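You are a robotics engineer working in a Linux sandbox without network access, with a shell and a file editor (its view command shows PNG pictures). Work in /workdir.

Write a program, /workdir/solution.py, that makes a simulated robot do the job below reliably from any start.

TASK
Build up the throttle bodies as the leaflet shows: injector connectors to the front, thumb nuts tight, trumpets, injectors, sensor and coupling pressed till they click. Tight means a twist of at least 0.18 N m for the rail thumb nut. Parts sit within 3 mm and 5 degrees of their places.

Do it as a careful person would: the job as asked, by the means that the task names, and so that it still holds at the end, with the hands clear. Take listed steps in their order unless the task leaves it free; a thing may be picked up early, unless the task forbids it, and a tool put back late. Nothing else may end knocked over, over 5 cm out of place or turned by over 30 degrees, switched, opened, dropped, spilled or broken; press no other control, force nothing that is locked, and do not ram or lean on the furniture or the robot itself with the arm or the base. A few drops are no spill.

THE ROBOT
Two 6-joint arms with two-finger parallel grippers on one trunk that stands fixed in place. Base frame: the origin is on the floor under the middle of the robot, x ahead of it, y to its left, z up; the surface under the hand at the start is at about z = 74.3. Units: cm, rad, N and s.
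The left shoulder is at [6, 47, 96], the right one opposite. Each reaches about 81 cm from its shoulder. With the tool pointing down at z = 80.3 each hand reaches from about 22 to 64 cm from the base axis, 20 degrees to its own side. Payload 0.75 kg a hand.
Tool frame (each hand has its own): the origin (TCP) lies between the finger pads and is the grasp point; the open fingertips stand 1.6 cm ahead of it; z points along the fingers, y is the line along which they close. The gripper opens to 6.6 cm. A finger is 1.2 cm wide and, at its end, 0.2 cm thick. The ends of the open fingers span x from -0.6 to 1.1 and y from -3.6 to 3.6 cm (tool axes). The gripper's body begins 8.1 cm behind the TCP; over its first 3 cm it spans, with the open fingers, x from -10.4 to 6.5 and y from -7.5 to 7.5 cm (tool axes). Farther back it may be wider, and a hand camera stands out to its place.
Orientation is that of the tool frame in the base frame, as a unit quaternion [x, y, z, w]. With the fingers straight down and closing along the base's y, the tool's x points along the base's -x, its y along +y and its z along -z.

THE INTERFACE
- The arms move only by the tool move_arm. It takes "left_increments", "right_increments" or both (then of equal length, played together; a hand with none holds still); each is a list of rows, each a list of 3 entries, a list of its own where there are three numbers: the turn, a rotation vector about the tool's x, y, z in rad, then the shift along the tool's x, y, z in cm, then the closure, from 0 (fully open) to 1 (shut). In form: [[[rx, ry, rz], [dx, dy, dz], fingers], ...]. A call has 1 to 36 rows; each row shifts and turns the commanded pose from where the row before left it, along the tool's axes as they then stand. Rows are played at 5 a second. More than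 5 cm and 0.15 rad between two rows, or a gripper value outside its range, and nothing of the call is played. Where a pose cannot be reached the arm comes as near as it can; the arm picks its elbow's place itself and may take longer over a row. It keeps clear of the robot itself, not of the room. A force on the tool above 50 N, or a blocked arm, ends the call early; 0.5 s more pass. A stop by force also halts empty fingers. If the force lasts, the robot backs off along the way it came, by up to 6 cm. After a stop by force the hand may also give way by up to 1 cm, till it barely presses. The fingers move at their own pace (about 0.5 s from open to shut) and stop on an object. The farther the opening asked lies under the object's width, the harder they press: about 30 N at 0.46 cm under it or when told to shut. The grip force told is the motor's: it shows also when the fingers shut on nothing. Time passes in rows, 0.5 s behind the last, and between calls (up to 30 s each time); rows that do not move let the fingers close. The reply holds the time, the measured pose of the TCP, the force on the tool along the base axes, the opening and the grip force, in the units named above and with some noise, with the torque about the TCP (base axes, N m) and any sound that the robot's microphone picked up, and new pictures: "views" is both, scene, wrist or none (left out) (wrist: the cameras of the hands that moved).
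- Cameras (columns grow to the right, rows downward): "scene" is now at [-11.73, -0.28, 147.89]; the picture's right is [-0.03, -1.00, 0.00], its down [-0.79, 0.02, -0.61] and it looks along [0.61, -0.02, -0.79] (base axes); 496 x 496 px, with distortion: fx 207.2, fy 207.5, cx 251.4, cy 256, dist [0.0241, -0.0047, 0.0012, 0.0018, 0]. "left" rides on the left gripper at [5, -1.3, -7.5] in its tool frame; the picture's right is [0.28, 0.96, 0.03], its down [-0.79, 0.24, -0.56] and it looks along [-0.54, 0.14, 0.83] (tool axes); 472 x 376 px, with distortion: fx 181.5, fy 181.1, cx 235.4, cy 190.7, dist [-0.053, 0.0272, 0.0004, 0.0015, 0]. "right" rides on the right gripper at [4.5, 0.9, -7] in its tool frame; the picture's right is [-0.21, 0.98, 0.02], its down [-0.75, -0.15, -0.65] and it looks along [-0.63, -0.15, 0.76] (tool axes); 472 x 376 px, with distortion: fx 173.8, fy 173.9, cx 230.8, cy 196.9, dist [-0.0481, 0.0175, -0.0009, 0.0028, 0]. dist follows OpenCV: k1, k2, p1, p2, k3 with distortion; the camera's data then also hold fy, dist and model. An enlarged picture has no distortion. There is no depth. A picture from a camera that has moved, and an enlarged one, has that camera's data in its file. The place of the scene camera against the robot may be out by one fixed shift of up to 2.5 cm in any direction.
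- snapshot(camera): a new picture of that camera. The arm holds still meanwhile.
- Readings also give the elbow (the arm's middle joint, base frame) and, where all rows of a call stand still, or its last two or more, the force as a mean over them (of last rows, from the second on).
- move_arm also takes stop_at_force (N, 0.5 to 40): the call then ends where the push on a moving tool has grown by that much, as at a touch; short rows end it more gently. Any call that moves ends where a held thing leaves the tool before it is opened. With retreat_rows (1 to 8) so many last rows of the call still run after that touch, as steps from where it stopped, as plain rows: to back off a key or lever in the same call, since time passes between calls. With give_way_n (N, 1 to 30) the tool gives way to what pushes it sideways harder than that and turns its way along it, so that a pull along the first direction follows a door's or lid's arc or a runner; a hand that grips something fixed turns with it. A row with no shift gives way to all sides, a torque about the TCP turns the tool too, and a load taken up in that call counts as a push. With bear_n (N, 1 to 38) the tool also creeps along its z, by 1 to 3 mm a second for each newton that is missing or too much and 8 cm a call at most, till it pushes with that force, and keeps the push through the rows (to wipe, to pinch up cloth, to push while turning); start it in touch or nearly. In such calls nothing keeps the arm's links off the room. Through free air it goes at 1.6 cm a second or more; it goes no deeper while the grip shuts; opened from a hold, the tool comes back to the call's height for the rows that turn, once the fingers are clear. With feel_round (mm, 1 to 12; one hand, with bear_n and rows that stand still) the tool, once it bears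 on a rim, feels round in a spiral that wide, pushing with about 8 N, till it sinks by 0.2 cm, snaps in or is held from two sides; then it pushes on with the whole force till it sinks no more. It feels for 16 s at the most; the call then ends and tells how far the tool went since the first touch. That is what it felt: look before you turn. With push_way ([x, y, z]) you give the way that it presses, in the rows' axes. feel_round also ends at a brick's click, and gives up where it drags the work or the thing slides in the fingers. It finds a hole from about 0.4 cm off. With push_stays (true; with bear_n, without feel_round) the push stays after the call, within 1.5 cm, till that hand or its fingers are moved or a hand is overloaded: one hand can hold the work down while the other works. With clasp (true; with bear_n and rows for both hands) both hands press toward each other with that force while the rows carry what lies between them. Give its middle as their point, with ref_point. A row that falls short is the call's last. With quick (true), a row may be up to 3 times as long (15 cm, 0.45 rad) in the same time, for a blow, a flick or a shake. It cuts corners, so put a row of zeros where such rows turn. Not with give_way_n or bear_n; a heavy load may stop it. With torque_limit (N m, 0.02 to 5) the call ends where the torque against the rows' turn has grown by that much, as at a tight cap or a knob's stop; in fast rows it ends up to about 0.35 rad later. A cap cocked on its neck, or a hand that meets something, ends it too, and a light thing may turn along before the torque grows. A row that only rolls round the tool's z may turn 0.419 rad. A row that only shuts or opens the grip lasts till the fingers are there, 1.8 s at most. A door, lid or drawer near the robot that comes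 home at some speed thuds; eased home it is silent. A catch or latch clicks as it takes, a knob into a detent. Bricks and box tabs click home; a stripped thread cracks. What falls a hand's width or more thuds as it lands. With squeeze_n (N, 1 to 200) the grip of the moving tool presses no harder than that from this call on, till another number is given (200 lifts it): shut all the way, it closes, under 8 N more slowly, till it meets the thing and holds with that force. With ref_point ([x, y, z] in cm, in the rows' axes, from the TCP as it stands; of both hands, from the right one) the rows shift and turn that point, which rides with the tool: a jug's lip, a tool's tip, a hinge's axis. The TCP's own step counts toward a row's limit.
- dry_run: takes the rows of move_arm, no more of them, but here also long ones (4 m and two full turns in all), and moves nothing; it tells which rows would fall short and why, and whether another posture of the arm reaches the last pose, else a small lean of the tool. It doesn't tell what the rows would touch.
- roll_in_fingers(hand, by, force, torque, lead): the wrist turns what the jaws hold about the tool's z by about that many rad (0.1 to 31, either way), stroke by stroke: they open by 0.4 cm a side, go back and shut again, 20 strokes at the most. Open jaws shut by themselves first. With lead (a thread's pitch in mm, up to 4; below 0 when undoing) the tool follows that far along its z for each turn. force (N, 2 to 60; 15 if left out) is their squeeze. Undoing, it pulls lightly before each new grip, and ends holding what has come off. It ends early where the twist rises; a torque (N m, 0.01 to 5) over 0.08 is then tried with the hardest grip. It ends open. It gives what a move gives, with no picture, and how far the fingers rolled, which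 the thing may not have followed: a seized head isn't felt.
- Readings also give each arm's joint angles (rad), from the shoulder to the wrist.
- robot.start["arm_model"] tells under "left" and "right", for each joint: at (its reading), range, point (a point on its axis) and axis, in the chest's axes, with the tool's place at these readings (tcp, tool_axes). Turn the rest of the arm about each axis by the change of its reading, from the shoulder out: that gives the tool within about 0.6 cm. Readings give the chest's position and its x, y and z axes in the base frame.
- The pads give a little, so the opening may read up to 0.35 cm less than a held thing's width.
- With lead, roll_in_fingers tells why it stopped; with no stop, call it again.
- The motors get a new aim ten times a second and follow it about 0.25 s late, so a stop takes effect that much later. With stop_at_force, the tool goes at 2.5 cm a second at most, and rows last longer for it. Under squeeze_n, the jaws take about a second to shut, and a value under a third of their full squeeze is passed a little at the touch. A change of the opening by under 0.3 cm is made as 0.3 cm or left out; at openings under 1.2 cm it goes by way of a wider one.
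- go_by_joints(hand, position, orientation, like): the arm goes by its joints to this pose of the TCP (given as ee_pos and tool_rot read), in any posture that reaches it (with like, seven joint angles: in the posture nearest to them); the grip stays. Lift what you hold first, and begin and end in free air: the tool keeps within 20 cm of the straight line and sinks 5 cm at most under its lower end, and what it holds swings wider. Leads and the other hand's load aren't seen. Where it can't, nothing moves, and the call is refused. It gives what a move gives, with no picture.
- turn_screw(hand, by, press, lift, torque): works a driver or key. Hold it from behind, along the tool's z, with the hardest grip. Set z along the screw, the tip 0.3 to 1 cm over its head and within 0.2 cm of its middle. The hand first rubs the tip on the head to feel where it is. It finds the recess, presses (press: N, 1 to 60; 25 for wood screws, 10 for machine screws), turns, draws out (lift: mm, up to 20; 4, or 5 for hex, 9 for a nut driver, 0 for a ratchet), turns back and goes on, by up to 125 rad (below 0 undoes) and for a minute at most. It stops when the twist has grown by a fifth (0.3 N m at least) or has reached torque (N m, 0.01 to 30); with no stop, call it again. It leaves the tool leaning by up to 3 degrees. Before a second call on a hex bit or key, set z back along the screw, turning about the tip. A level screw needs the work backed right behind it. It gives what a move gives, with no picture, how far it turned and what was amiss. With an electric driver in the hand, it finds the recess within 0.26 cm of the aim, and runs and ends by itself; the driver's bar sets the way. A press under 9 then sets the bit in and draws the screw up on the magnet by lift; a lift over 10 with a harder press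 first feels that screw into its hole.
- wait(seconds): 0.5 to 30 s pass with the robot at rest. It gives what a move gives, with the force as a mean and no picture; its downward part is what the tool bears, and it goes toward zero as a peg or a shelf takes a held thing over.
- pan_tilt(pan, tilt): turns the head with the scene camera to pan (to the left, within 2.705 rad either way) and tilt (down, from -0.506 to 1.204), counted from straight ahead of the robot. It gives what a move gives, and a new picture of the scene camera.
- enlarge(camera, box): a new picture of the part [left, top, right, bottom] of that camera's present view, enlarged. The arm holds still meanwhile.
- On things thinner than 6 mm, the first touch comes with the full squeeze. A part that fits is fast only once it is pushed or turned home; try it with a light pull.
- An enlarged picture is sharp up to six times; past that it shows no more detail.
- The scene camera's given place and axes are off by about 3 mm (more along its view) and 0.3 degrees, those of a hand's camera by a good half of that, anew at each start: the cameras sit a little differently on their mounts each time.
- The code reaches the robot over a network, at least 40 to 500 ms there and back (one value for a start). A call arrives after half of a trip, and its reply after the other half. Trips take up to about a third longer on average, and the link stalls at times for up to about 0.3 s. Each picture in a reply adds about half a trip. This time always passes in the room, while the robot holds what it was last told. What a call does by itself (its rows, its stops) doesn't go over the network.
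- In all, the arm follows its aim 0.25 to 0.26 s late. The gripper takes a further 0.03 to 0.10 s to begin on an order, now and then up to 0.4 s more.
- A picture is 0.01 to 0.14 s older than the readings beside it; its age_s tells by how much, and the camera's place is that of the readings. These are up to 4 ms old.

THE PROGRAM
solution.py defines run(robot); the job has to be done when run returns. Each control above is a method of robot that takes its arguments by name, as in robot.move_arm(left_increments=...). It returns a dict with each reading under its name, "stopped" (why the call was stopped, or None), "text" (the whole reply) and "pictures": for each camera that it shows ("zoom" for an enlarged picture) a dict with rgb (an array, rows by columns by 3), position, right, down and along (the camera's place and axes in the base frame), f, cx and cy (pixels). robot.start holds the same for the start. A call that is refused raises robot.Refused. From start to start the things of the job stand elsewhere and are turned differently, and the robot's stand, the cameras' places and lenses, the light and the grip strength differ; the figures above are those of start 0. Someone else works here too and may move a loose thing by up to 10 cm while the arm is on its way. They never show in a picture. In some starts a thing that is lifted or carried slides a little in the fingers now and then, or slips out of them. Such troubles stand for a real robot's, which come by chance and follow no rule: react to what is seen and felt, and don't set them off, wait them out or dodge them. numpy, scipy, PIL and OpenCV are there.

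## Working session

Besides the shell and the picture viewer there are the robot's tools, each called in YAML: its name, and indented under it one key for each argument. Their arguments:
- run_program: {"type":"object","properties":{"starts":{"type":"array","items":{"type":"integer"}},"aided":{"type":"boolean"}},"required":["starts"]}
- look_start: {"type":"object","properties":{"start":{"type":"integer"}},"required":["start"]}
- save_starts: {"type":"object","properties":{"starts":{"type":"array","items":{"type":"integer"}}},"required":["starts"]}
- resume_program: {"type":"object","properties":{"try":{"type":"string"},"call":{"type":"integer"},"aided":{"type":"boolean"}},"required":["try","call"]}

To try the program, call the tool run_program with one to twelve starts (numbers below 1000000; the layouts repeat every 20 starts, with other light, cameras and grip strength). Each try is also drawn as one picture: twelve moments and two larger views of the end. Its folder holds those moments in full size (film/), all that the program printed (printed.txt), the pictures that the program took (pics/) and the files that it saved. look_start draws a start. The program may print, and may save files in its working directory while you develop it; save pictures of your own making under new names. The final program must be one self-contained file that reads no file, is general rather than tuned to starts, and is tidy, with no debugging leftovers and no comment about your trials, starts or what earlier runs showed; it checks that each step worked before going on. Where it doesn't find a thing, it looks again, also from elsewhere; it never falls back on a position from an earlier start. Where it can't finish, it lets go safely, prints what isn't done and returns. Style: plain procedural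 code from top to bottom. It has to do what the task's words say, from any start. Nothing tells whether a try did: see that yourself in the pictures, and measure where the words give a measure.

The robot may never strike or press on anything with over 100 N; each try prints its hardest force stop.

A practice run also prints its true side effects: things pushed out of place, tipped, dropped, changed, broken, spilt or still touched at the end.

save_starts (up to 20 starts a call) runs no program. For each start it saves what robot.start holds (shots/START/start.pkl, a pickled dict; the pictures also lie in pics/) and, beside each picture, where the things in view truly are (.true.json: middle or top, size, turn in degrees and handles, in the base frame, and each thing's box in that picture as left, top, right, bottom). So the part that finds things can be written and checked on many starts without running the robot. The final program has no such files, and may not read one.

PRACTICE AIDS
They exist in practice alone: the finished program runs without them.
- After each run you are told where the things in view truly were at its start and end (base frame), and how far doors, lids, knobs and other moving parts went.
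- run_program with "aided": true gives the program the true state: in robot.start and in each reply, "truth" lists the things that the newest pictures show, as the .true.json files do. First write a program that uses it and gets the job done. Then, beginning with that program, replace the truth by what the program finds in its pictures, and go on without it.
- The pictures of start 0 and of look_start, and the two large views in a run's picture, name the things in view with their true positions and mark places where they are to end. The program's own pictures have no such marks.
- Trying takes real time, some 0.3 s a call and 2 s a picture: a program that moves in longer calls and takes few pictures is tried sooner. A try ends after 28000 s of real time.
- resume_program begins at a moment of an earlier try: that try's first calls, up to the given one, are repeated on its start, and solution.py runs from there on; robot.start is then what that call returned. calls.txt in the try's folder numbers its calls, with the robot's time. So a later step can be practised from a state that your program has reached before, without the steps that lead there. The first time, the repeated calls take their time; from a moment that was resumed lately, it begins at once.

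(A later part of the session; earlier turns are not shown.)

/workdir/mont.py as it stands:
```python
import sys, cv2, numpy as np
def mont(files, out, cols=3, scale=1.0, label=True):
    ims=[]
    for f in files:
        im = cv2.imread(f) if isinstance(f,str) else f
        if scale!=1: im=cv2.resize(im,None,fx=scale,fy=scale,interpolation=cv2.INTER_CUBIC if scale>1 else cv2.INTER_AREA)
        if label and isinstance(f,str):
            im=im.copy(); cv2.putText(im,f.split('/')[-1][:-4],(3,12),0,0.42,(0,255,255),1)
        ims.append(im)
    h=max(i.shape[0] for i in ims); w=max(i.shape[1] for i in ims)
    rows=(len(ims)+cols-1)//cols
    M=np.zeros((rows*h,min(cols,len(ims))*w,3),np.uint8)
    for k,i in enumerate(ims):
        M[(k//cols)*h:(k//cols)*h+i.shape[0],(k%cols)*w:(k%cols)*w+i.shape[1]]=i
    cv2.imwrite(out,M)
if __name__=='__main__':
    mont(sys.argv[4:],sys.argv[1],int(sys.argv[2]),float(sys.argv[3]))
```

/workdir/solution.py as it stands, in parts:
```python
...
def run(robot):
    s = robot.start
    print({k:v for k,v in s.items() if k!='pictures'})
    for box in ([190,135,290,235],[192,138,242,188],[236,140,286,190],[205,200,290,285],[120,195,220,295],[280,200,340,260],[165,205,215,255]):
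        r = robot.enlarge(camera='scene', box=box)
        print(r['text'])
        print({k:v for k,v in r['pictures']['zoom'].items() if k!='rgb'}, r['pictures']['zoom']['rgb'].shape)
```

View /workdir/tmp/a.png

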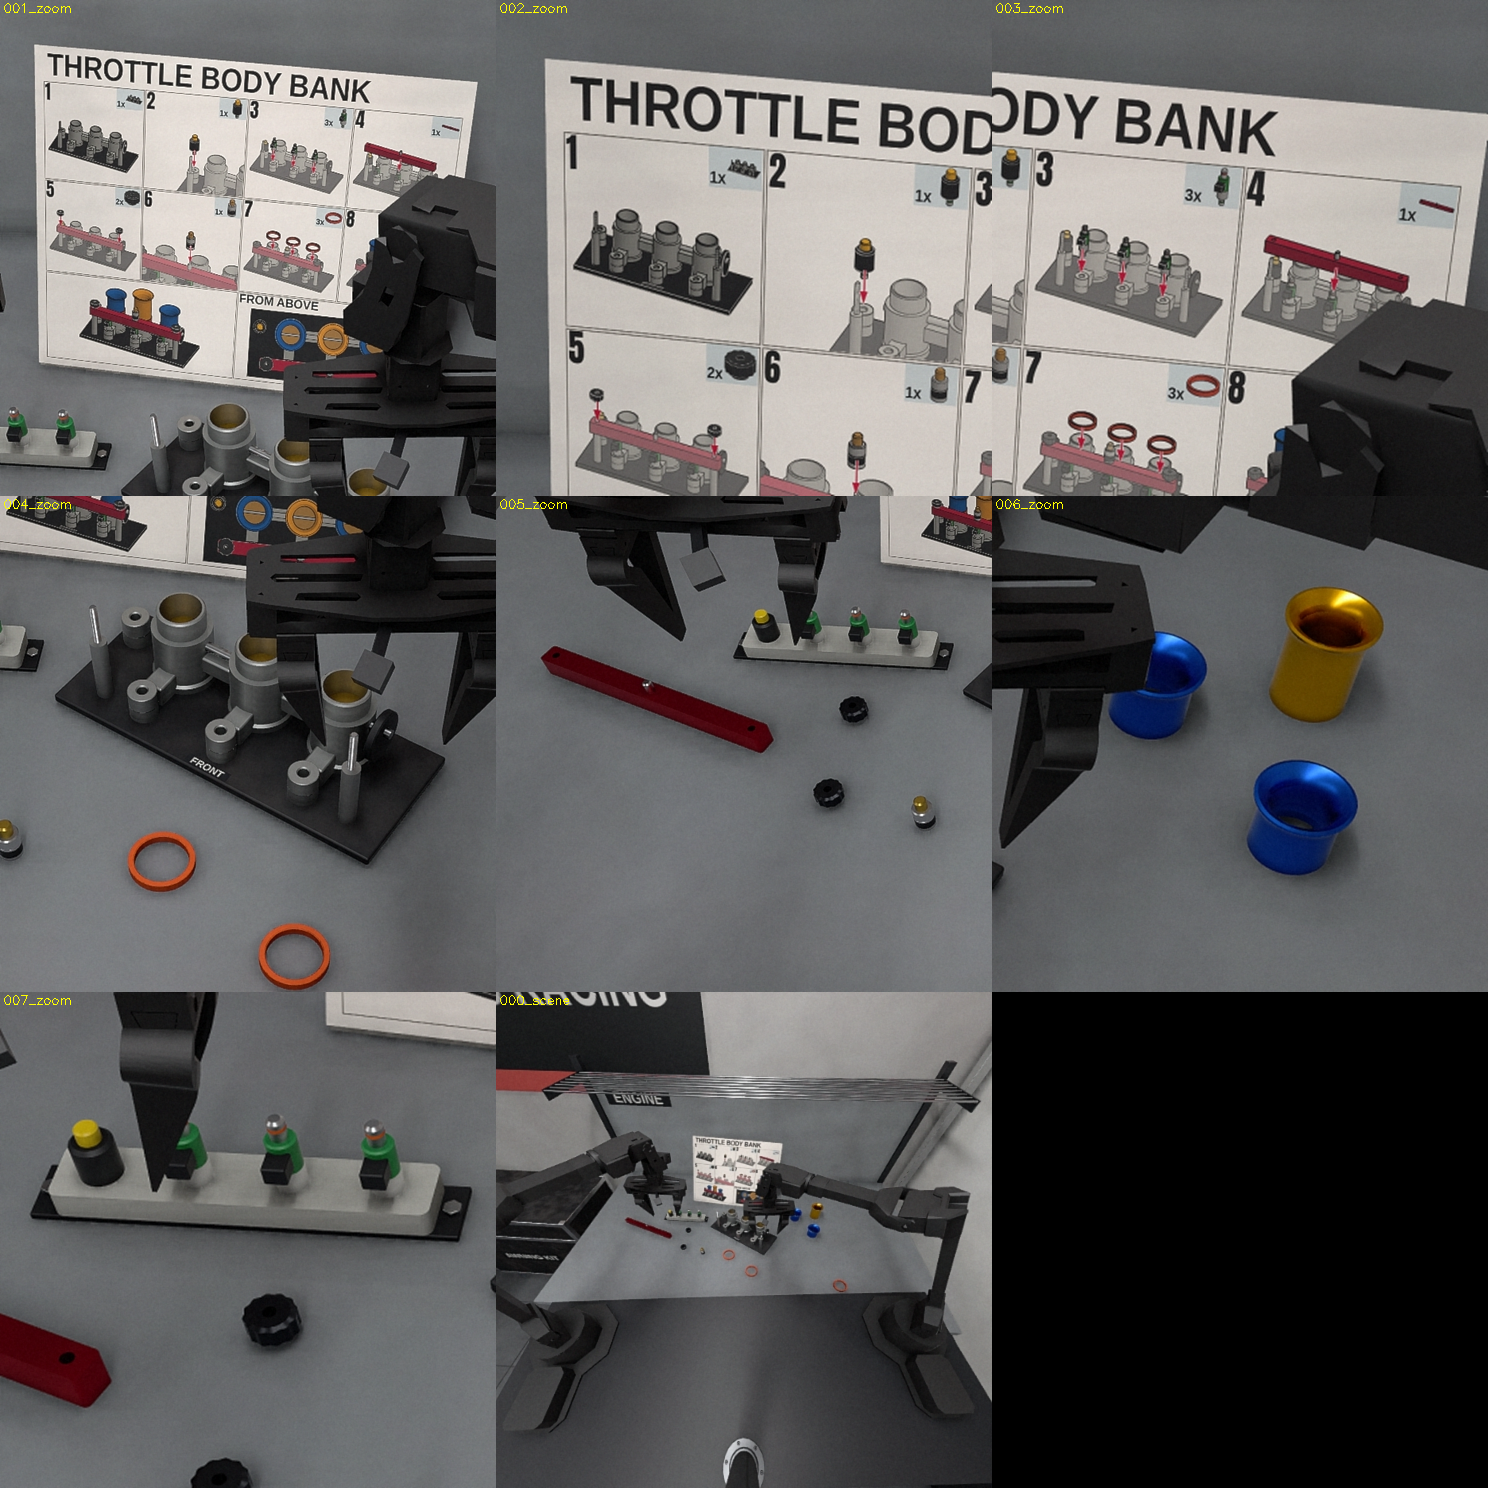

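```bash
cd /workdir; cat > t1.py <<'EOF'
import json,pickle,cv2,numpy as np
from mont import mont
ims=[]
for s in range(20):
    d=pickle.load(open(f'shots/{s}/start.pkl','rb'))
    th={}
    for c in ('scene','left','right'):
        for t in json.load(open(f'shots/{s}/pics/000_{c}.true.json'))['things']:
            th[(t['name'],tuple(t['centre']))]=t
    print(s, d['left_ee_pos'], d['right_ee_pos'], d['head pan, tilt'], d['pictures']['scene']['position'], d['pictures']['scene']['f'], d['pictures']['scene']['rgb'].shape, d['pictures']['left']['rgb'].shape,len(th))
    by={}
    for (n,c),t in th.items(): by.setdefault(n,[]).append(t)
    for n in sorted(by):
        print('   ',n[:14],by[n][0].get('size'),' '.join(f"({t['centre'][0]},{t['centre'][1]},{t['centre'][2]}|{t.get('yaw','')}{'|T'+str(t['tilt']) if t.get('tilt') else ''})" for t in by[n]))
    im=d['pictures']['scene']['rgb'][110:330,60:440,::-1].copy()
    cv2.putText(im,str(s),(3,15),0,0.5,(0,255,255),1)
    ims.append(im)
mont(ims,'tmp/a.png',4,1.25)
EOF
python3 t1.py
```

```text
0 [35.52, 22.05, 104.8] [34.27, -8.5, 96.82] [-0.031, 0.916] [-11.73  -0.28 147.89] 207.2 (496, 496, 3) (376, 472, 3) 15
    air pressure s [2.2, 2.2, 4.2] (64.2,33.8,76.9|-96.0)
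    fuel coupling [1.8, 1.8, 3.4] (42.2,16.5,76.0|89.0)
    fuel rail [25.4, 2.0, 3.2] (56.9,43.4,75.9|64.0)
    green injector [1.6, 2.7, 5.4] (63.2,29.1,77.5|-96.0) (62.7,24.4,77.5|-96.0) (62.2,19.7,77.5|-96.0)
    long intake tr [5.6, 5.6, 6.1] (63.3,-36.7,77.3|50.0)
    rail thumb nut [2.6, 2.6, 1.5] (54.9,24.4,75.0|119.0) (45.1,25.2,75.0|102.0)
    short intake t [5.6, 5.6, 4.0] (62.2,-26.8,76.3|-129.0) (51.6,-32.9,76.3|64.0)
    throttle body  [29.7, 11.9, 10.3] (53.4,-1.1,79.4|-125.0)
    trumpet seal r None (40.7,5.3,74.6|) (24.9,-37.9,74.6|) (32.3,-4.1,74.6|)
1 [30.22, 73.96, 98.27] [27.35, -9.63, 105.47] [0.059, 0.738] [-10.54   0.61 149.6 ] 200.3 (496, 496, 3) (376, 472, 3) 15
    air pressure s [2.1, 2.1, 4.0] (64.7,43.5,75.9|-95.0)
    fuel coupling [1.7, 1.7, 3.3] (40.5,19.6,75.0|81.0)
    fuel rail [24.7, 1.9, 3.1] (56.4,37.5,74.9|-105.0)
    green injector [1.5, 2.6, 5.2] (63.8,38.9,76.5|-95.0) (63.3,34.3,76.5|-95.0) (62.9,29.7,76.5|-95.0)
    long intake tr [5.4, 5.4, 6.0] (51.2,-42.9,76.3|177.0)
    rail thumb nut [2.5, 2.5, 1.4] (46.9,26.4,74.1|93.0) (49.0,39.8,74.1|84.0)
    short intake t [5.4, 5.4, 3.9] (54.0,-12.8,75.3|34.0) (54.4,-24.6,75.3|98.0)
    throttle body  [28.9, 11.6, 10.0] (54.5,8.1,78.3|-90.0)
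    trumpet seal r None (72.9,-27.1,73.7|) (30.0,1.5,73.7|) (37.7,-31.8,73.7|)
2 [39.05, 14.98, 97.51] [38.54, -16.16, 97.53] [-0.009, 0.925] [-1.1780e+01 -8.0000e-02  1.4783e+02] 199.1 (496, 496, 3) (376, 472, 3) 16
    air pressure s [2.1, 2.1, 4.1] (59.8,35.1,77.5|-95.0)
    fuel coupling [1.7, 1.7, 3.3] (32.7,16.3,75.8|-39.0|T90)
    fuel rail [24.9, 1.9, 3.1] (54.5,43.5,76.4|-10.0)
    green injector [1.6, 2.6, 5.2] (58.9,30.5,78.1|-95.0) (58.4,25.8,78.1|-95.0) (58.0,21.2,78.1|-95.0)
    long intake tr [5.4, 5.4, 6.0] (44.5,-47.0,77.9|97.0)
    rail thumb nut [2.5, 2.5, 1.5] (32.6,20.9,75.6|93.0) (35.2,38.0,75.6|-89.0)
    short intake t [5.4, 5.4, 3.9] (60.5,-14.4,76.8|-10.0) (49.5,-25.2,76.8|92.0)
    throttle body  [29.2, 11.7, 10.1] (48.7,-0.3,79.9|-89.0)
    throttle body  [39.7, 18.2, 25.1] (79.9,-4.3,87.4|-92.0)
    trumpet seal r None (50.6,-39.7,75.2|) (37.6,-14.5,75.2|) (31.5,-35.1,75.2|)
3 [36.16, 21.12, 102.4] [34.92, -5.23, 95.95] [-0.028, 0.801] [-10.9   -0.27 148.99] 219.4 (496, 496, 3) (376, 472, 3) 16
    air pressure s [2.1, 2.1, 4.0] (62.7,40.5,76.0|-96.0)
    fuel coupling [1.7, 1.7, 3.3] (31.2,19.0,75.1|30.0)
    fuel rail [24.5, 1.9, 3.1] (54.7,35.8,75.0|-111.0)
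    green injector [1.5, 2.6, 5.2] (61.6,36.0,76.6|-96.0) (61.1,31.4,76.6|-96.0) (60.6,26.9,76.6|-96.0)
    long intake tr [5.4, 5.4, 5.9] (48.9,-46.2,76.4|171.0)
    rail thumb nut [2.5, 2.5, 1.4] (45.0,31.5,74.2|94.0) (38.5,34.0,74.2|69.0)
    short intake t [5.4, 5.4, 3.8] (52.4,-21.5,75.4|-158.0) (49.9,-29.5,75.4|118.0)
    throttle body  [28.7, 11.5, 9.9] (50.8,3.6,78.4|-85.0)
    throttle body  [39.0, 17.9, 24.6] (77.5,-5.5,85.8|-104.0)
    trumpet seal r None (31.4,5.0,73.8|) (29.3,-7.5,73.8|) (66.0,-35.2,73.8|)
4 [31.24, 73.36, 105.83] [32.03, -15.24, 105.11] [-0.22, 1.031] [-12.84  -1.75 146.91] 218.3 (496, 496, 3) (376, 472, 3) 15
    air pressure s [2.1, 2.1, 4.0] (57.4,32.3,76.8|-89.0)
    fuel coupling [1.7, 1.7, 3.2] (35.7,6.0,75.8|136.0)
    fuel rail [24.4, 1.9, 3.1] (68.9,21.7,75.7|76.0)
    green injector [1.5, 2.6, 5.2] (57.0,27.7,77.3|-89.0) (57.1,23.1,77.3|-89.0) (57.2,18.5,77.3|-89.0)
    long intake tr [5.3, 5.3, 5.9] (67.1,-32.7,77.1|94.0)
    rail thumb nut [2.5, 2.5, 1.4] (35.0,22.7,74.9|83.0) (35.3,28.3,74.9|99.0)
    short intake t [5.3, 5.3, 3.8] (52.1,-28.6,76.1|15.0) (54.3,-35.1,76.1|75.0)
    throttle body  [28.6, 11.4, 9.9] (51.2,-6.0,79.1|-44.0)
    trumpet seal r None (34.6,-5.9,74.5|) (63.0,-24.9,74.5|) (52.6,-43.3,74.5|)
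5 [29.64, 19.49, 110.4] [34.09, -9.48, 102.66] [-0.014, 0.984] [-1.226e+01 -1.200e-01  1.473e+02] 194.8 (496, 496, 3) (376, 472, 3) 15
    air pressure s [2.1, 2.1, 4.0] (56.5,32.6,77.3|-90.0)
    fuel coupling [1.7, 1.7, 3.2] (34.1,12.2,76.4|98.0)
    fuel rail [24.4, 1.9, 3.1] (29.7,32.7,76.3|-99.0)
    green injector [1.5, 2.6, 5.2] (56.0,28.0,77.9|-90.0) (56.0,23.4,77.9|-90.0) (56.0,18.9,77.9|-90.0)
    long intake tr [5.3, 5.3, 5.9] (53.7,-29.4,77.7|101.0)
    rail thumb nut [2.5, 2.5, 1.4] (48.7,27.9,75.4|77.0) (38.3,24.7,75.4|91.0)
    short intake t [5.3, 5.3, 3.8] (51.1,-48.5,76.6|68.0) (56.7,-38.5,76.6|77.0)
    throttle body  [28.6, 11.5, 9.9] (48.7,-5.1,79.7|-126.0)
    trumpet seal r None (61.6,-19.0,75.1|) (64.2,-34.8,75.1|) (26.6,-36.1,75.1|)
6 [34.05, 9.71, 97.41] [34.75, -23.15, 104.23] [-0.089, 1.016] [-12.54  -0.73 147.05] 202.1 (496, 496, 3) (376, 472, 3) 15
    air pressure s [2.0, 2.0, 3.9] (59.9,15.0,77.5|-96.0)
    fuel coupling [1.7, 1.7, 3.1] (32.2,-4.7,75.8|-91.0|T90)
    fuel rail [23.7, 1.9, 3.0] (52.5,9.9,76.5|-83.0)
    green injector [1.5, 2.5, 5.0] (58.9,10.6,78.0|-96.0) (58.4,6.2,78.0|-96.0) (57.9,1.8,78.0|-96.0)
    long intake tr [5.2, 5.2, 5.7] (45.2,-44.8,77.8|78.0)
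    rail thumb nut [2.4, 2.4, 1.4] (47.1,9.4,75.7|78.0) (43.7,18.8,75.7|79.0)
    short intake t [5.2, 5.2, 3.7] (52.7,-65.6,76.8|135.0) (52.7,-56.3,76.8|89.0)
    throttle body  [27.8, 11.1, 9.6] (48.2,-20.5,79.8|-96.0)
    trumpet seal r None (31.0,-11.4,75.3|) (54.8,-44.9,75.3|) (57.2,-34.7,75.3|)
7 [33.55, 11.45, 104.65] [34.45, -23.61, 109.76] [-0.199, 0.977] [-12.36  -1.68 147.36] 249.9 (496, 496, 3) (376, 472, 3) 15
    air pressure s [2.1, 2.1, 4.0] (57.9,22.9,76.7|-91.0)
    fuel coupling [1.7, 1.7, 3.2] (50.8,8.4,75.7|117.0)
    fuel rail [24.3, 1.9, 3.0] (33.6,14.2,75.6|86.0)
    green injector [1.5, 2.6, 5.1] (57.3,18.4,77.2|-91.0) (57.3,13.8,77.2|-91.0) (57.2,9.3,77.2|-91.0)
    long intake tr [5.3, 5.3, 5.9] (50.8,-45.6,77.0|66.0)
    rail thumb nut [2.5, 2.5, 1.4] (41.5,11.6,74.8|-161.0) (47.5,18.5,74.8|113.0)
    short intake t [5.3, 5.3, 3.8] (41.1,-62.5,76.0|-38.0) (59.0,-33.7,76.0|135.0)
    throttle body  [28.5, 11.4, 9.9] (50.0,-12.6,79.0|-139.0)
    trumpet seal r None (35.6,-10.6,74.4|) (63.6,-43.6,74.4|) (27.8,-26.7,74.4|)
8 [33.03, 12.95, 104.12] [32.18, -14.75, 100.79] [-0.049, 0.815] [-11.01  -0.47 148.84] 175.7 (496, 496, 3) (376, 472, 3) 15
    air pressure s [2.1, 2.1, 3.9] (57.8,31.4,76.9|-89.0)
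    fuel coupling [1.7, 1.7, 3.2] (44.0,12.9,76.0|108.0)
    fuel rail [23.9, 1.9, 3.0] (40.9,38.7,75.9|-22.0)
    green injector [1.5, 2.5, 5.0] (57.4,26.9,77.5|-89.0) (57.4,22.4,77.5|-89.0) (57.5,17.9,77.5|-89.0)
    long intake tr [5.2, 5.2, 5.8] (41.1,-55.7,77.3|96.0)
    rail thumb nut [2.4, 2.4, 1.4] (31.0,11.4,75.1|-174.0) (42.3,22.1,75.1|135.0)
    short intake t [5.2, 5.2, 3.7] (50.1,-29.8,76.3|-89.0) (50.8,-38.3,76.3|-79.0)
    throttle body  [28.0, 11.2, 9.7] (50.8,-6.2,79.3|-93.0)
    trumpet seal r None (38.9,-9.5,74.8|) (33.7,-30.6,74.8|) (61.7,-29.8,74.8|)
9 [32.96, 71.06, 95.83] [32.44, -14.22, 101.41] [-0.038, 0.934] [-11.85  -0.33 147.75] 215.1 (496, 496, 3) (376, 472, 3) 13
    air pressure s [2.1, 2.1, 3.9] (67.1,29.8,77.0|-94.0)
    fuel coupling [1.7, 1.7, 3.2] (39.5,9.6,76.0|82.0)
    fuel rail [23.9, 1.9, 3.0] (54.2,25.3,75.9|-93.0)
    green injector [1.5, 2.5, 5.0] (66.3,25.3,77.5|-94.0)
    long intake tr [5.2, 5.2, 5.8] (62.3,-27.2,77.3|105.0)
    rail thumb nut [2.4, 2.4, 1.4] (43.1,24.6,75.2|135.0) (49.3,15.8,75.2|-11.0)
    short intake t [5.2, 5.2, 3.7] (58.0,-52.8,76.3|37.0) (58.8,-36.4,76.3|71.0)
    throttle body  [28.0, 11.2, 9.7] (57.1,-6.3,79.3|-46.0)
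    trumpet seal r None (34.9,-39.7,74.8|) (71.0,-38.0,74.8|) (44.9,-17.4,74.8|)
10 [36.69, 20.02, 104.47] [34.1, -9.43, 99.14] [-0.051, 0.983] [-12.24  -0.42 147.32] 255.4 (496, 496, 3) (376, 472, 3) 15
    air pressure s [2.1, 2.1, 4.0] (60.9,33.3,76.6|-95.0)
    fuel coupling [1.7, 1.7, 3.2] (36.7,14.5,75.6|47.0)
    fuel rail [24.4, 1.9, 3.1] (54.2,27.6,75.5|-113.0)
    green injector [1.5, 2.6, 5.1] (60.0,28.8,77.1|-95.0) (59.6,24.3,77.1|-95.0) (59.2,19.7,77.1|-95.0)
    long intake tr [5.3, 5.3, 5.9] (61.5,-36.6,76.9|85.0)
    rail thumb nut [2.5, 2.5, 1.4] (46.8,25.3,74.7|107.0) (46.7,35.9,74.7|106.0)
    short intake t [5.3, 5.3, 3.8] (49.1,-44.4,75.9|-97.0) (49.9,-28.2,75.9|40.0)
    throttle body  [28.6, 11.4, 9.9] (52.1,-2.5,78.9|-82.0)
    trumpet seal r None (37.3,-5.9,74.3|) (32.3,-37.3,74.3|) (66.9,-13.6,74.3|)
11 [32.5, 71.76, 98.76] [31.49, -16.15, 103.84] [-0.209, 0.784] [-11.    -2.06 149.16] 252.1 (496, 496, 3) (376, 472, 3) 15
    air pressure s [2.0, 2.0, 3.9] (59.4,30.5,75.8|-90.0)
    fuel coupling [1.7, 1.7, 3.1] (44.2,15.3,74.9|95.0)
    fuel rail [23.6, 1.8, 3.0] (38.5,16.6,74.8|-73.0)
    green injector [1.5, 2.5, 5.0] (58.9,26.0,76.4|-90.0) (58.8,21.6,76.4|-90.0) (58.8,17.2,76.4|-90.0)
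    long intake tr [5.2, 5.2, 5.7] (61.1,-29.0,76.2|-48.0)
    rail thumb nut [2.4, 2.4, 1.4] (53.9,23.4,74.0|108.0) (50.5,29.2,74.0|52.0)
    short intake t [5.2, 5.2, 3.7] (45.1,-54.7,75.2|51.0) (54.8,-43.0,75.2|100.0)
    throttle body  [27.7, 11.1, 9.6] (52.1,-6.3,78.1|-91.0)
    trumpet seal r None (40.4,-21.1,73.6|) (64.4,-48.4,73.6|) (70.4,-25.7,73.6|)
12 [33.93, 70.48, 105.64] [27.07, -10.49, 106.93] [-0.009, 0.836] [-1.1140e+01 -8.0000e-02  1.4863e+02] 241.4 (496, 496, 3) (376, 472, 3) 15
    air pressure s [2.1, 2.1, 4.0] (59.1,29.3,77.6|-86.0)
    fuel coupling [1.7, 1.7, 3.2] (51.5,14.4,76.6|92.0)
    fuel rail [24.3, 1.9, 3.0] (55.2,41.7,76.5|177.0)
    green injector [1.5, 2.6, 5.1] (59.0,24.7,78.1|-86.0) (59.3,20.1,78.1|-86.0) (59.6,15.6,78.1|-86.0)
    long intake tr [5.3, 5.3, 5.9] (56.8,-44.5,77.9|117.0)
    rail thumb nut [2.5, 2.5, 1.4] (54.3,19.4,75.7|75.0) (48.8,28.7,75.7|134.0)
    short intake t [5.3, 5.3, 3.8] (56.8,-52.4,76.9|76.0) (66.8,-27.1,76.9|83.0)
    throttle body  [28.5, 11.4, 9.9] (54.5,-6.7,79.9|-119.0)
    trumpet seal r None (75.7,-42.4,75.3|) (38.6,0.0,75.3|) (41.9,-43.0,75.3|)
13 [28.56, 5.33, 108.44] [35.57, -22.02, 107.17] [-0.127, 1.03] [-12.69  -1.03 146.93] 194.6 (496, 496, 3) (376, 472, 3) 15
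    air pressure s [2.0, 2.0, 3.9] (60.1,22.2,76.0|-97.0)
    fuel coupling [1.7, 1.7, 3.1] (32.5,1.2,75.0|72.0)
    fuel rail [23.7, 1.9, 3.0] (65.2,-9.4,74.9|45.0)
    green injector [1.5, 2.5, 5.0] (59.1,17.8,76.5|-97.0) (58.5,13.4,76.5|-97.0) (58.0,9.0,76.5|-97.0)
    long intake tr [5.2, 5.2, 5.7] (53.9,-38.8,76.3|78.0)
    rail thumb nut [2.4, 2.4, 1.4] (41.7,14.3,74.2|160.0) (50.8,26.4,74.2|88.0)
    short intake t [5.2, 5.2, 3.7] (61.0,-55.6,75.3|97.0) (55.2,-50.0,75.3|87.0)
    throttle body  [27.8, 11.1, 9.6] (48.8,-12.4,78.3|-100.0)
    trumpet seal r None (28.7,-21.1,73.8|) (34.3,-13.5,73.8|) (40.2,-62.4,73.8|)
14 [41.8, 76.54, 100.28] [38.98, -21.02, 101.99] [-0.175, 0.675] [-10.33  -1.84 150.26] 180.6 (496, 496, 3) (376, 472, 3) 15
    air pressure s [2.2, 2.2, 4.1] (63.4,27.6,76.3|-89.0)
    fuel coupling [1.8, 1.8, 3.3] (42.0,4.2,75.3|91.0)
    fuel rail [25.1, 2.0, 3.1] (54.3,26.8,75.2|-90.0)
    green injector [1.6, 2.6, 5.3] (62.9,22.9,76.8|-89.0) (62.9,18.2,76.8|-89.0) (63.0,13.5,76.8|-89.0)
    long intake tr [5.5, 5.5, 6.1] (62.2,-43.7,76.7|-17.0)
    rail thumb nut [2.6, 2.6, 1.5] (38.0,15.9,74.3|53.0) (38.5,22.7,74.3|81.0)
    short intake t [5.5, 5.5, 3.9] (52.5,-53.2,75.6|90.0) (56.3,-34.1,75.6|106.0)
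    throttle body  [29.4, 11.8, 10.2] (57.3,-10.5,78.7|-100.0)
    trumpet seal r None (34.0,-19.8,74.0|) (62.2,-51.9,74.0|) (73.7,-43.1,74.0|)
15 [34.93, 23.01, 100.39] [34.9, -5.73, 96.66] [0.01, 0.904] [-1.1620e+01  1.0000e-01  1.4801e+02] 251.2 (496, 496, 3) (376, 472, 3) 15
    air pressure s [2.1, 2.1, 3.9] (52.9,42.3,76.8|-84.0)
    fuel coupling [1.7, 1.7, 3.2] (33.0,26.6,75.9|76.0)
    fuel rail [23.9, 1.9, 3.0] (59.9,11.8,75.8|-80.0)
    green injector [1.5, 2.5, 5.0] (52.8,37.8,77.4|-84.0) (53.3,33.3,77.4|-84.0) (53.8,28.9,77.4|-84.0)
    long intake tr [5.2, 5.2, 5.8] (64.6,-26.0,77.2|94.0)
    rail thumb nut [2.4, 2.4, 1.4] (44.5,28.3,75.0|-133.0) (33.0,40.4,75.0|114.0)
    short intake t [5.2, 5.2, 3.7] (65.6,-38.4,76.1|103.0) (50.7,-18.2,76.1|111.0)
    throttle body  [28.0, 11.2, 9.7] (49.3,5.1,79.1|-64.0)
    trumpet seal r None (30.8,-3.3,74.6|) (54.2,-26.4,74.6|) (52.7,-47.2,74.6|)
16 [31.61, 16.08, 104.54] [32.97, -12.87, 100.63] [-0.023, 0.988] [-12.29  -0.19 147.27] 219.8 (496, 496, 3) (376, 472, 3) 15
    air pressure s [2.1, 2.1, 4.0] (65.0,42.7,77.0|-91.0)
    fuel coupling [1.7, 1.7, 3.3] (59.8,28.9,76.0|120.0)
    fuel rail [24.6, 1.9, 3.1] (41.1,10.5,75.9|-62.0)
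    green injector [1.5, 2.6, 5.2] (64.4,38.1,77.6|-91.0) (64.3,33.4,77.6|-91.0) (64.3,28.8,77.6|-91.0)
    long intake tr [5.4, 5.4, 6.0] (58.4,-32.4,77.4|117.0)
    rail thumb nut [2.5, 2.5, 1.4] (56.6,24.3,75.1|95.0) (48.3,33.0,75.1|-132.0)
    short intake t [5.4, 5.4, 3.8] (67.4,-14.7,76.3|-75.0) (57.3,-22.1,76.3|120.0)
    throttle body  [28.8, 11.5, 10.0] (57.7,5.4,79.4|-60.0)
    trumpet seal r None (37.6,-25.0,74.7|) (70.0,-24.6,74.7|) (45.0,-19.9,74.7|)
17 [32.54, 14.02, 103.14] [41.82, -76.18, 98.86] [0.105, 0.777] [-10.81   1.05 149.21] 239.5 (496, 496, 3) (376, 472, 3) 15
    air pressure s [2.1, 2.1, 4.1] (58.2,34.2,76.7|-85.0)
    fuel coupling [1.7, 1.7, 3.3] (38.9,10.0,75.8|79.0)
    fuel rail [24.9, 1.9, 3.1] (52.1,30.8,75.7|100.0)
    green injector [1.6, 2.6, 5.2] (58.0,29.5,77.3|-85.0) (58.4,24.8,77.3|-85.0) (58.8,20.2,77.3|-85.0)
    long intake tr [5.4, 5.4, 6.0] (58.6,-22.7,77.1|-49.0)
    rail thumb nut [2.5, 2.5, 1.5] (35.6,22.7,74.8|74.0) (47.7,21.0,74.8|82.0)
    short intake t [5.4, 5.4, 3.9] (69.4,-46.8,76.1|-37.0) (59.4,-34.6,76.1|111.0)
    throttle body  [29.1, 11.7, 10.1] (54.2,-4.5,79.2|-116.0)
    trumpet seal r None (40.7,-26.9,74.4|) (66.3,-11.2,74.4|) (67.1,-21.3,74.4|)
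18 [39.65, 20.68, 98.44] [27.69, -8.86, 106.63] [0.012, 0.813] [-1.0990e+01  1.2000e-01  1.4886e+02] 221.3 (496, 496, 3) (376, 472, 3) 15
    air pressure s [2.2, 2.2, 4.2] (55.0,32.2,75.9|-84.0)
    fuel coupling [1.8, 1.8, 3.4] (40.7,29.9,74.1|44.0|T90)
    fuel rail [25.6, 2.0, 3.2] (32.9,37.2,74.8|-180.0)
    green injector [1.6, 2.7, 5.4] (54.9,27.4,76.5|-84.0) (55.4,22.6,76.5|-84.0) (55.9,17.8,76.5|-84.0)
    long intake tr [5.6, 5.6, 6.2] (56.3,-51.1,76.3|95.0)
    rail thumb nut [2.6, 2.6, 1.5] (34.6,15.2,74.0|48.0) (44.6,13.6,74.0|116.0)
    short intake t [5.6, 5.6, 4.0] (59.7,-36.3,75.2|104.0) (54.6,-28.5,75.2|-63.0)
    throttle body  [30.0, 12.0, 10.4] (52.6,-5.7,78.4|-61.0)
    trumpet seal r None (36.2,-4.8,73.6|) (31.4,-38.0,73.6|) (68.7,-22.9,73.6|)
19 [35.6, 22.02, 101.42] [28.87, -2.56, 103.5] [0.079, 1.04] [-12.74   0.63 146.85] 214.9 (496, 496, 3) (376, 472, 3) 15
    air pressure s [2.2, 2.2, 4.2] (56.0,35.8,76.5|-88.0)
    fuel coupling [1.8, 1.8, 3.4] (35.9,19.2,74.7|78.0|T90)
    fuel rail [25.4, 2.0, 3.2] (44.5,45.9,75.4|8.0)
    green injector [1.6, 2.7, 5.4] (55.6,31.0,77.1|-88.0) (55.7,26.2,77.1|-88.0) (55.9,21.5,77.1|-88.0)
    long intake tr [5.6, 5.6, 6.2] (52.2,-26.9,76.9|14.0)
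    rail thumb nut [2.6, 2.6, 1.5] (42.7,22.7,74.6|105.0) (49.7,23.7,74.6|136.0)
    short intake t [5.6, 5.6, 4.0] (62.1,-50.0,75.8|-93.0) (49.9,-36.4,75.8|93.0)
    throttle body  [29.8, 11.9, 10.3] (48.8,-1.3,79.0|-107.0)
    trumpet seal r None (38.2,3.2,74.2|) (25.1,-23.7,74.2|) (52.4,-43.6,74.2|)
```

View /workdir/tmp/a.png

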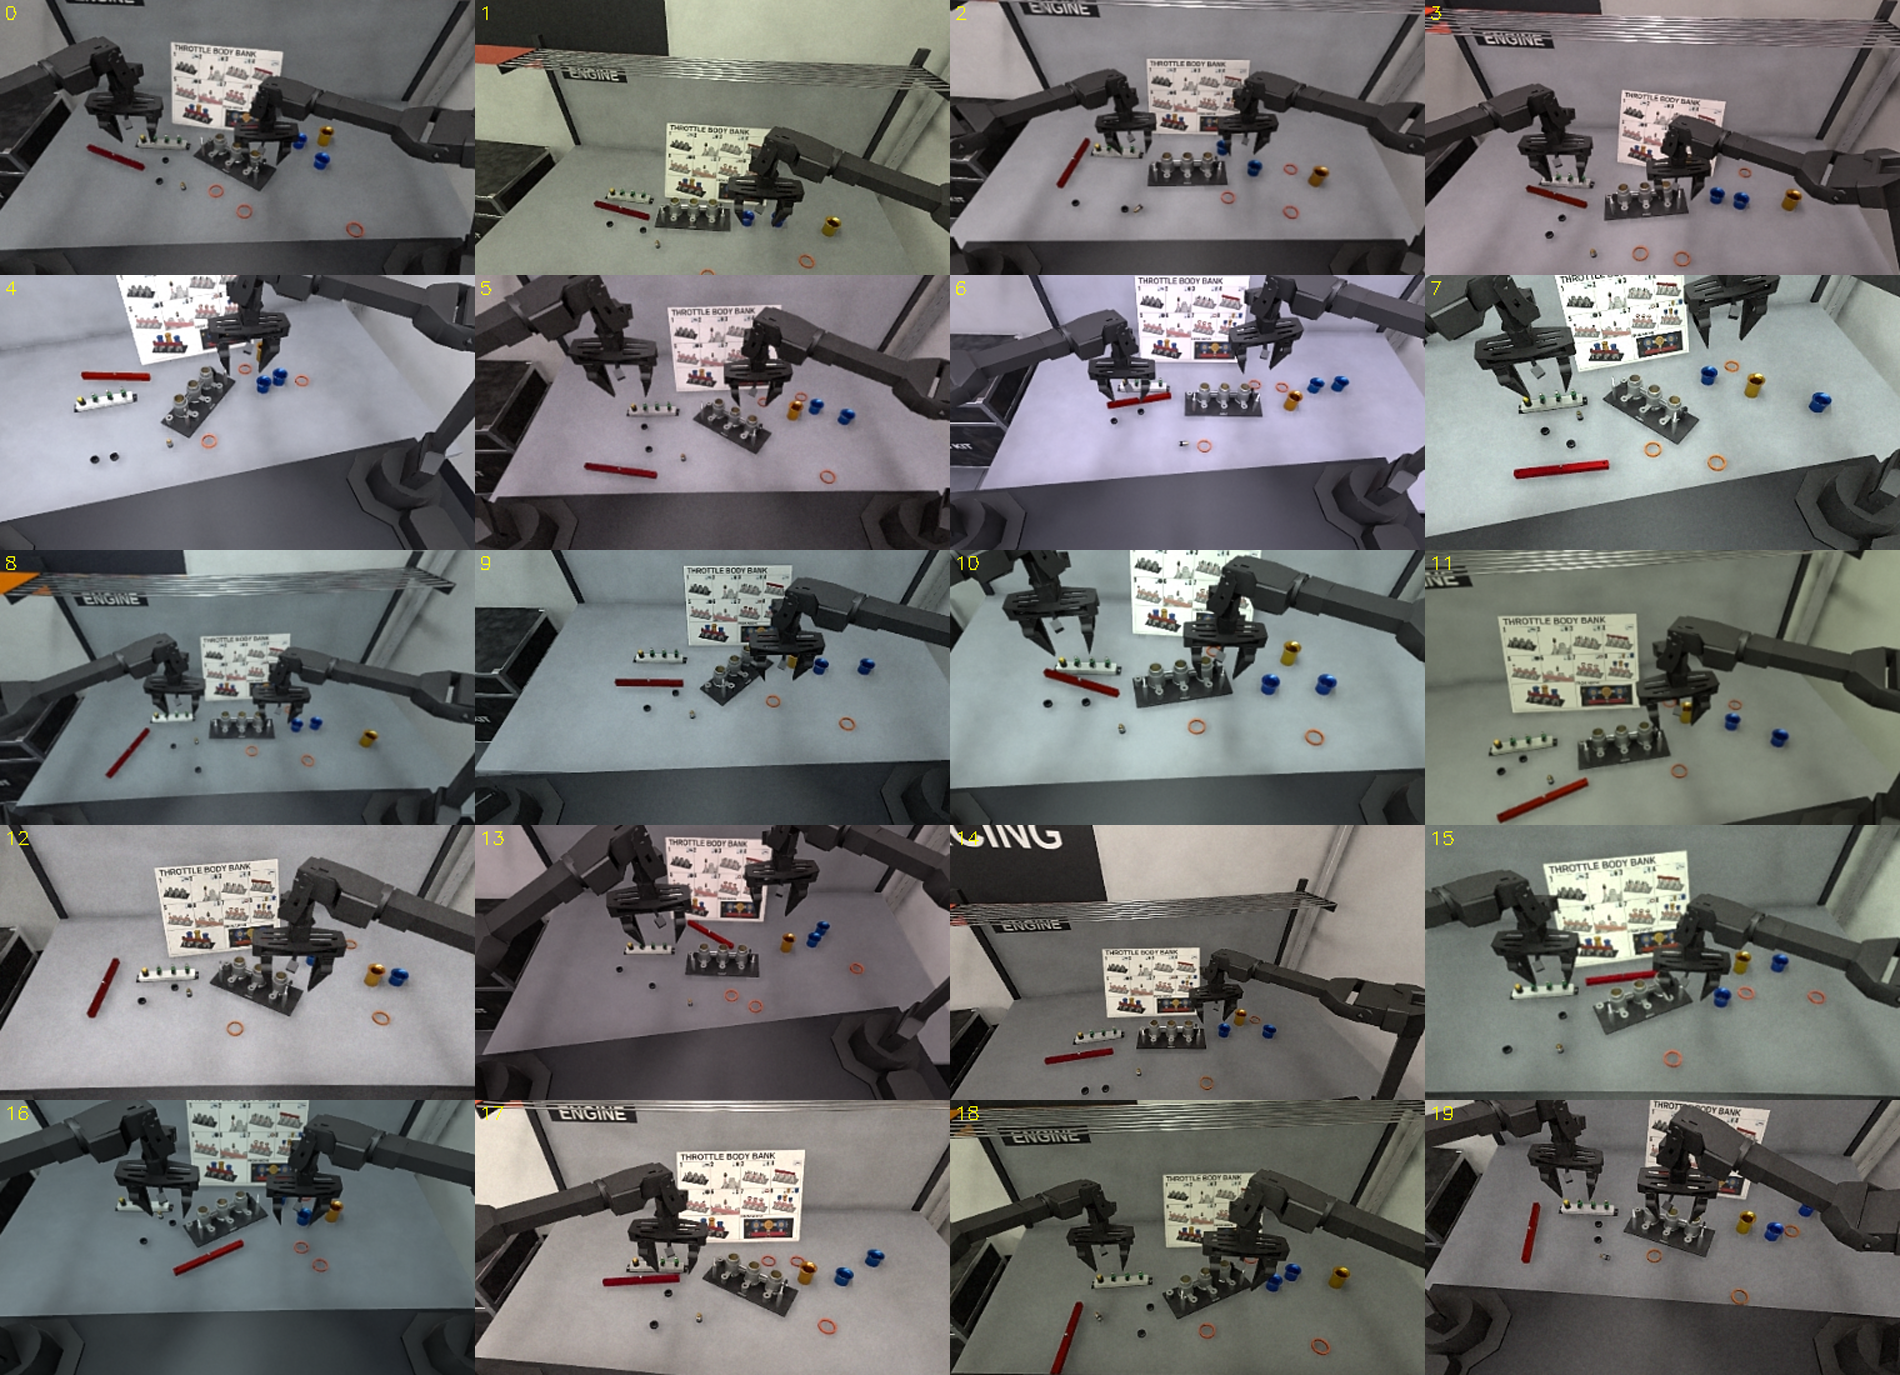

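```bash
cd /workdir; cat > solution.py <<'EOF'
import numpy as np, pickle, os, time
from scipy.spatial.transform import Rotation as Rot
def run(robot):
    s = robot.start
    print(os.getcwd(), os.listdir('.'), os.cpu_count())
    def show(tag,r,h='left'):
        print(tag, r['t'], r[h+'_ee_pos'], np.round(np.degrees((Rot.from_quat(r[h+'_tool_rot'])*Rot.from_quat([0,1,0,0]).inv()).as_rotvec()),2), r[h+'_contact_force'], r[h+'_joint angles'], r['stopped'])
    Z=[[0,0,0],[0,0,0],0]
    show('start',s)
    for i in range(3):
        r=robot.move_arm(left_increments=[Z]); show('zero',r)
    print(r['text']); print(r.keys())
    for d in ([0,0,-3],[0,0,0],[0,0,0],[0,0,3],[0,0,0],[0,0,0],[3,0,0],[0,0,0],[-3,0,0],[0,3,0],[0,-3,0]):
        r=robot.move_arm(left_increments=[[[0,0,0],d,0]]); show(d,r)
    for ax in range(3):
        for sg in (1,-1):
            for i in range(10):
                d=[0,0,0]; d[ax]=0.1*sg
                r=robot.move_arm(left_increments=[[[0,0,0],d,0]]); show(d,r)
    r=robot.wait(seconds=2); show('wait',r); print(r['text'])
    r=robot.dry_run(left_increments=[[[0,0,0],[-40,0,0],0]]); print(r)
    r=robot.move_arm(left_increments=[[[0,0,0],[0,4,0],0]]*12, right_increments=[[[0,0,0],[0,-4.5,-0.5],0]]*12, views='both'); print(r['text'])
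    for box in ([195,135,285,225],[205,200,290,285],[120,195,220,295],[280,190,360,270]):
        r = robot.enlarge(camera='scene', box=box)
    print(r.keys())
    r=robot.snapshot(camera='left'); print(r.keys(), r['text']); print({k:v for k,v in r['pictures']['left'].items() if k!='rgb'})
    r=robot.enlarge(camera='left',box=[0,0,472,376]); print(r['text']); print({k:v for k,v in r['pictures']['zoom'].items() if k!='rgb'},r['pictures']['zoom']['rgb'].shape)
    r=robot.enlarge(camera='left',box=[100,100,300,200]); print(r['text']); print({k:v for k,v in r['pictures']['zoom'].items() if k!='rgb'},r['pictures']['zoom']['rgb'].shape)
EOF
```

```text
(no output)
```

run_program:
  starts: [0]
  aided: true

```text
start 0: the program ran to its end; ended at 67 s after 84 calls; force stops 0; side effects: none; picture: runs/003_start0/film.png
truly, at the start (base frame, cm): trumpet seal ring middle [40.7, 5.3, 74.6]; trumpet seal ring middle [24.9, -37.9, 74.6]; trumpet seal ring middle [32.3, -4.1, 74.6]; fuel rail middle [56.9, 43.4, 75.9], turned 64.0 degrees; short intake trumpet middle [62.2, -26.8, 76.3], turned -129.0 degrees; green injector middle [63.2, 29.1, 77.5], turned -96.0 degrees; long intake trumpet middle [63.3, -36.7, 77.3], turned 50.0 degrees; green injector middle [62.7, 24.4, 77.5], turned -96.0 degrees; short intake trumpet middle [51.6, -32.9, 76.3], turned 64.0 degrees; green injector middle [62.2, 19.7, 77.5], turned -96.0 degrees; air pressure sensor middle [64.2, 33.8, 76.9], turned -96.0 degrees; fuel coupling middle [42.2, 16.5, 76.0], turned 89.0 degrees; rail thumb nut middle [54.9, 24.4, 75.0], turned 119.0 degrees; rail thumb nut middle [45.1, 25.2, 75.0], turned 102.0 degrees; throttle body bank middle [53.4, -1.1, 79.4],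 turned -125.0 degrees
truly, at the end (base frame, cm): trumpet seal ring middle [40.7, 5.3, 74.6]; trumpet seal ring middle [24.9, -37.9, 74.6]; trumpet seal ring middle [32.3, -4.1, 74.6]; fuel rail middle [56.9, 43.4, 75.9], turned 64.0 degrees; short intake trumpet middle [62.2, -26.8, 76.3], turned -129.0 degrees; green injector middle [63.2, 29.1, 77.5], turned -96.0 degrees; long intake trumpet middle [63.3, -36.7, 77.3], turned 50.0 degrees; green injector middle [62.7, 24.4, 77.5], turned -96.0 degrees; short intake trumpet middle [51.6, -32.9, 76.3], turned 64.0 degrees; green injector middle [62.2, 19.7, 77.5], turned -96.0 degrees; air pressure sensor middle [64.2, 33.8, 76.9], turned -96.0 degrees; fuel coupling middle [42.2, 16.5, 76.0], turned 89.0 degrees; rail thumb nut middle [54.9, 24.4, 75.0], turned 119.0 degrees; rail thumb nut middle [45.1, 25.2, 75.0], turned 102.0 degrees
el coupling', 'centre': [42.2, 16.5, 76.0], 'size': [1.8, 1.8, 3.4], 'yaw': 89.0, 'tilt': 0, 'foot_top_z': [74.3, 77.6]}, {'name': 'rail thumb nut', 'centre': [54.9, 24.4, 75.0], 'size': [2.6, 2.6, 1.5], 'yaw': 119.0, 'tilt': 0, 'foot_top_z': [74.3, 75.8]}, {'name': 'rail thumb nut', 'centre': [45.1, 25.2, 75.0], 'size': [2.6, 2.6, 1.5], 'yaw': 102.0, 'tilt': 0, 'foot_top_z': [74.3, 75.8]}, {'name': 'throttle body bank', 'centre': [53.4, -1.1, 79.4], 'size': [29.7, 11.9, 10.3], 'yaw': -125.0, 'tilt': 0, 'foot_top_z': [74.3, 84.6]}], 'pictures': {}}
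t: 66.1
left_ee_pos: [35.26, 69.86, 104.97]
left_tool_rot: [0.001, 1.0, -0.002, -0.003]
left_contact_force: [-6.2, -5.0, -4.3]
left_torque: [0.14, -0.12, 0.0]
left_finger_gap: 6.6
left_gripper_force: 0.1
left_joint angles: [-0.663, 0.045, 0.0, 1.55, 0.002, 1.555, -0.665]
left_elbow: [11.8, 51.51, 125.7]
right_ee_pos: [34.03, -61.95, 102.95]
right_tool_rot: [0.0, 1.0, 0.006, -0.002]
right_contact_force: [-5.4, 3.5, -3.4]
right_torque: [0.01, -0.18, 0.0]
right_finger_gap: 6.6
right_gripper_force: 0.0
right_joint angles: [-0.496, -0.126, 0.0, 1.815, 0.009, 1.461, -0.496]
right_elbow: [7.89, -48.0, 126.49]
left joints allow a turn about the tool's z of: [2.269, -3.665]
right joints allow a turn about the tool's z of: [3.491, -2.443]
chest position: [0.02, 0.01, 95.99]
chest axes: [[1.0, 0.0, 0.0], [0.0, 1.0, 0.0], [0.0, 0.0, 1.0]]
head pan, tilt: [-0.031, 0.916]
dict_keys(['stopped', 'text', '6.22 times; it has an f, cx and cy of its own', 'truth', 'pictures'])
dict_keys(['stopped', 'text', 'taken', 'truth', 'pictures']) taken
{'position': array([ 30.32,  68.77, 112.53]), 'right': array([-0.2788,  0.9598, -0.0302]), 'down': array([0.7952, 0.2484, 0.5532]), 'along': array([ 0.5384,  0.1303, -0.8325]), 'f': 181.5, 'cx': 235.4, 'cy': 190.7, 'fy': 181.1, 'dist': array([-0.053 ,  0.0272,  0.0004,  0.0015,  0.    ]), 'model': 'radial', 'age_s': 0.044}
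0.97 times; it has an f, cx and cy of its own
{'position': array([ 30.32,  68.77, 112.53]), 'right': array([-0.2788,  0.9598, -0.0302]), 'down': array([0.7952, 0.2484, 0.5532]), 'along': array([ 0.5384,  0.1303, -0.8325]), 'f': 176.7, 'cx': 236.6, 'cy': 190.9, 'age_s': 0.037} (376, 472, 3)
2.30 times; it has an f, cx and cy of its own
{'position': array([ 30.32,  68.77, 112.53]), 'right': array([-0.2788,  0.9598, -0.0302]), 'down': array([0.7952, 0.2484, 0.5532]), 'along': array([ 0.5384,  0.1303, -0.8325]), 'f': 417.6, 'cx': 321.0, 'cy': 284.9, 'age_s': 0.03} (376, 472, 3)
```

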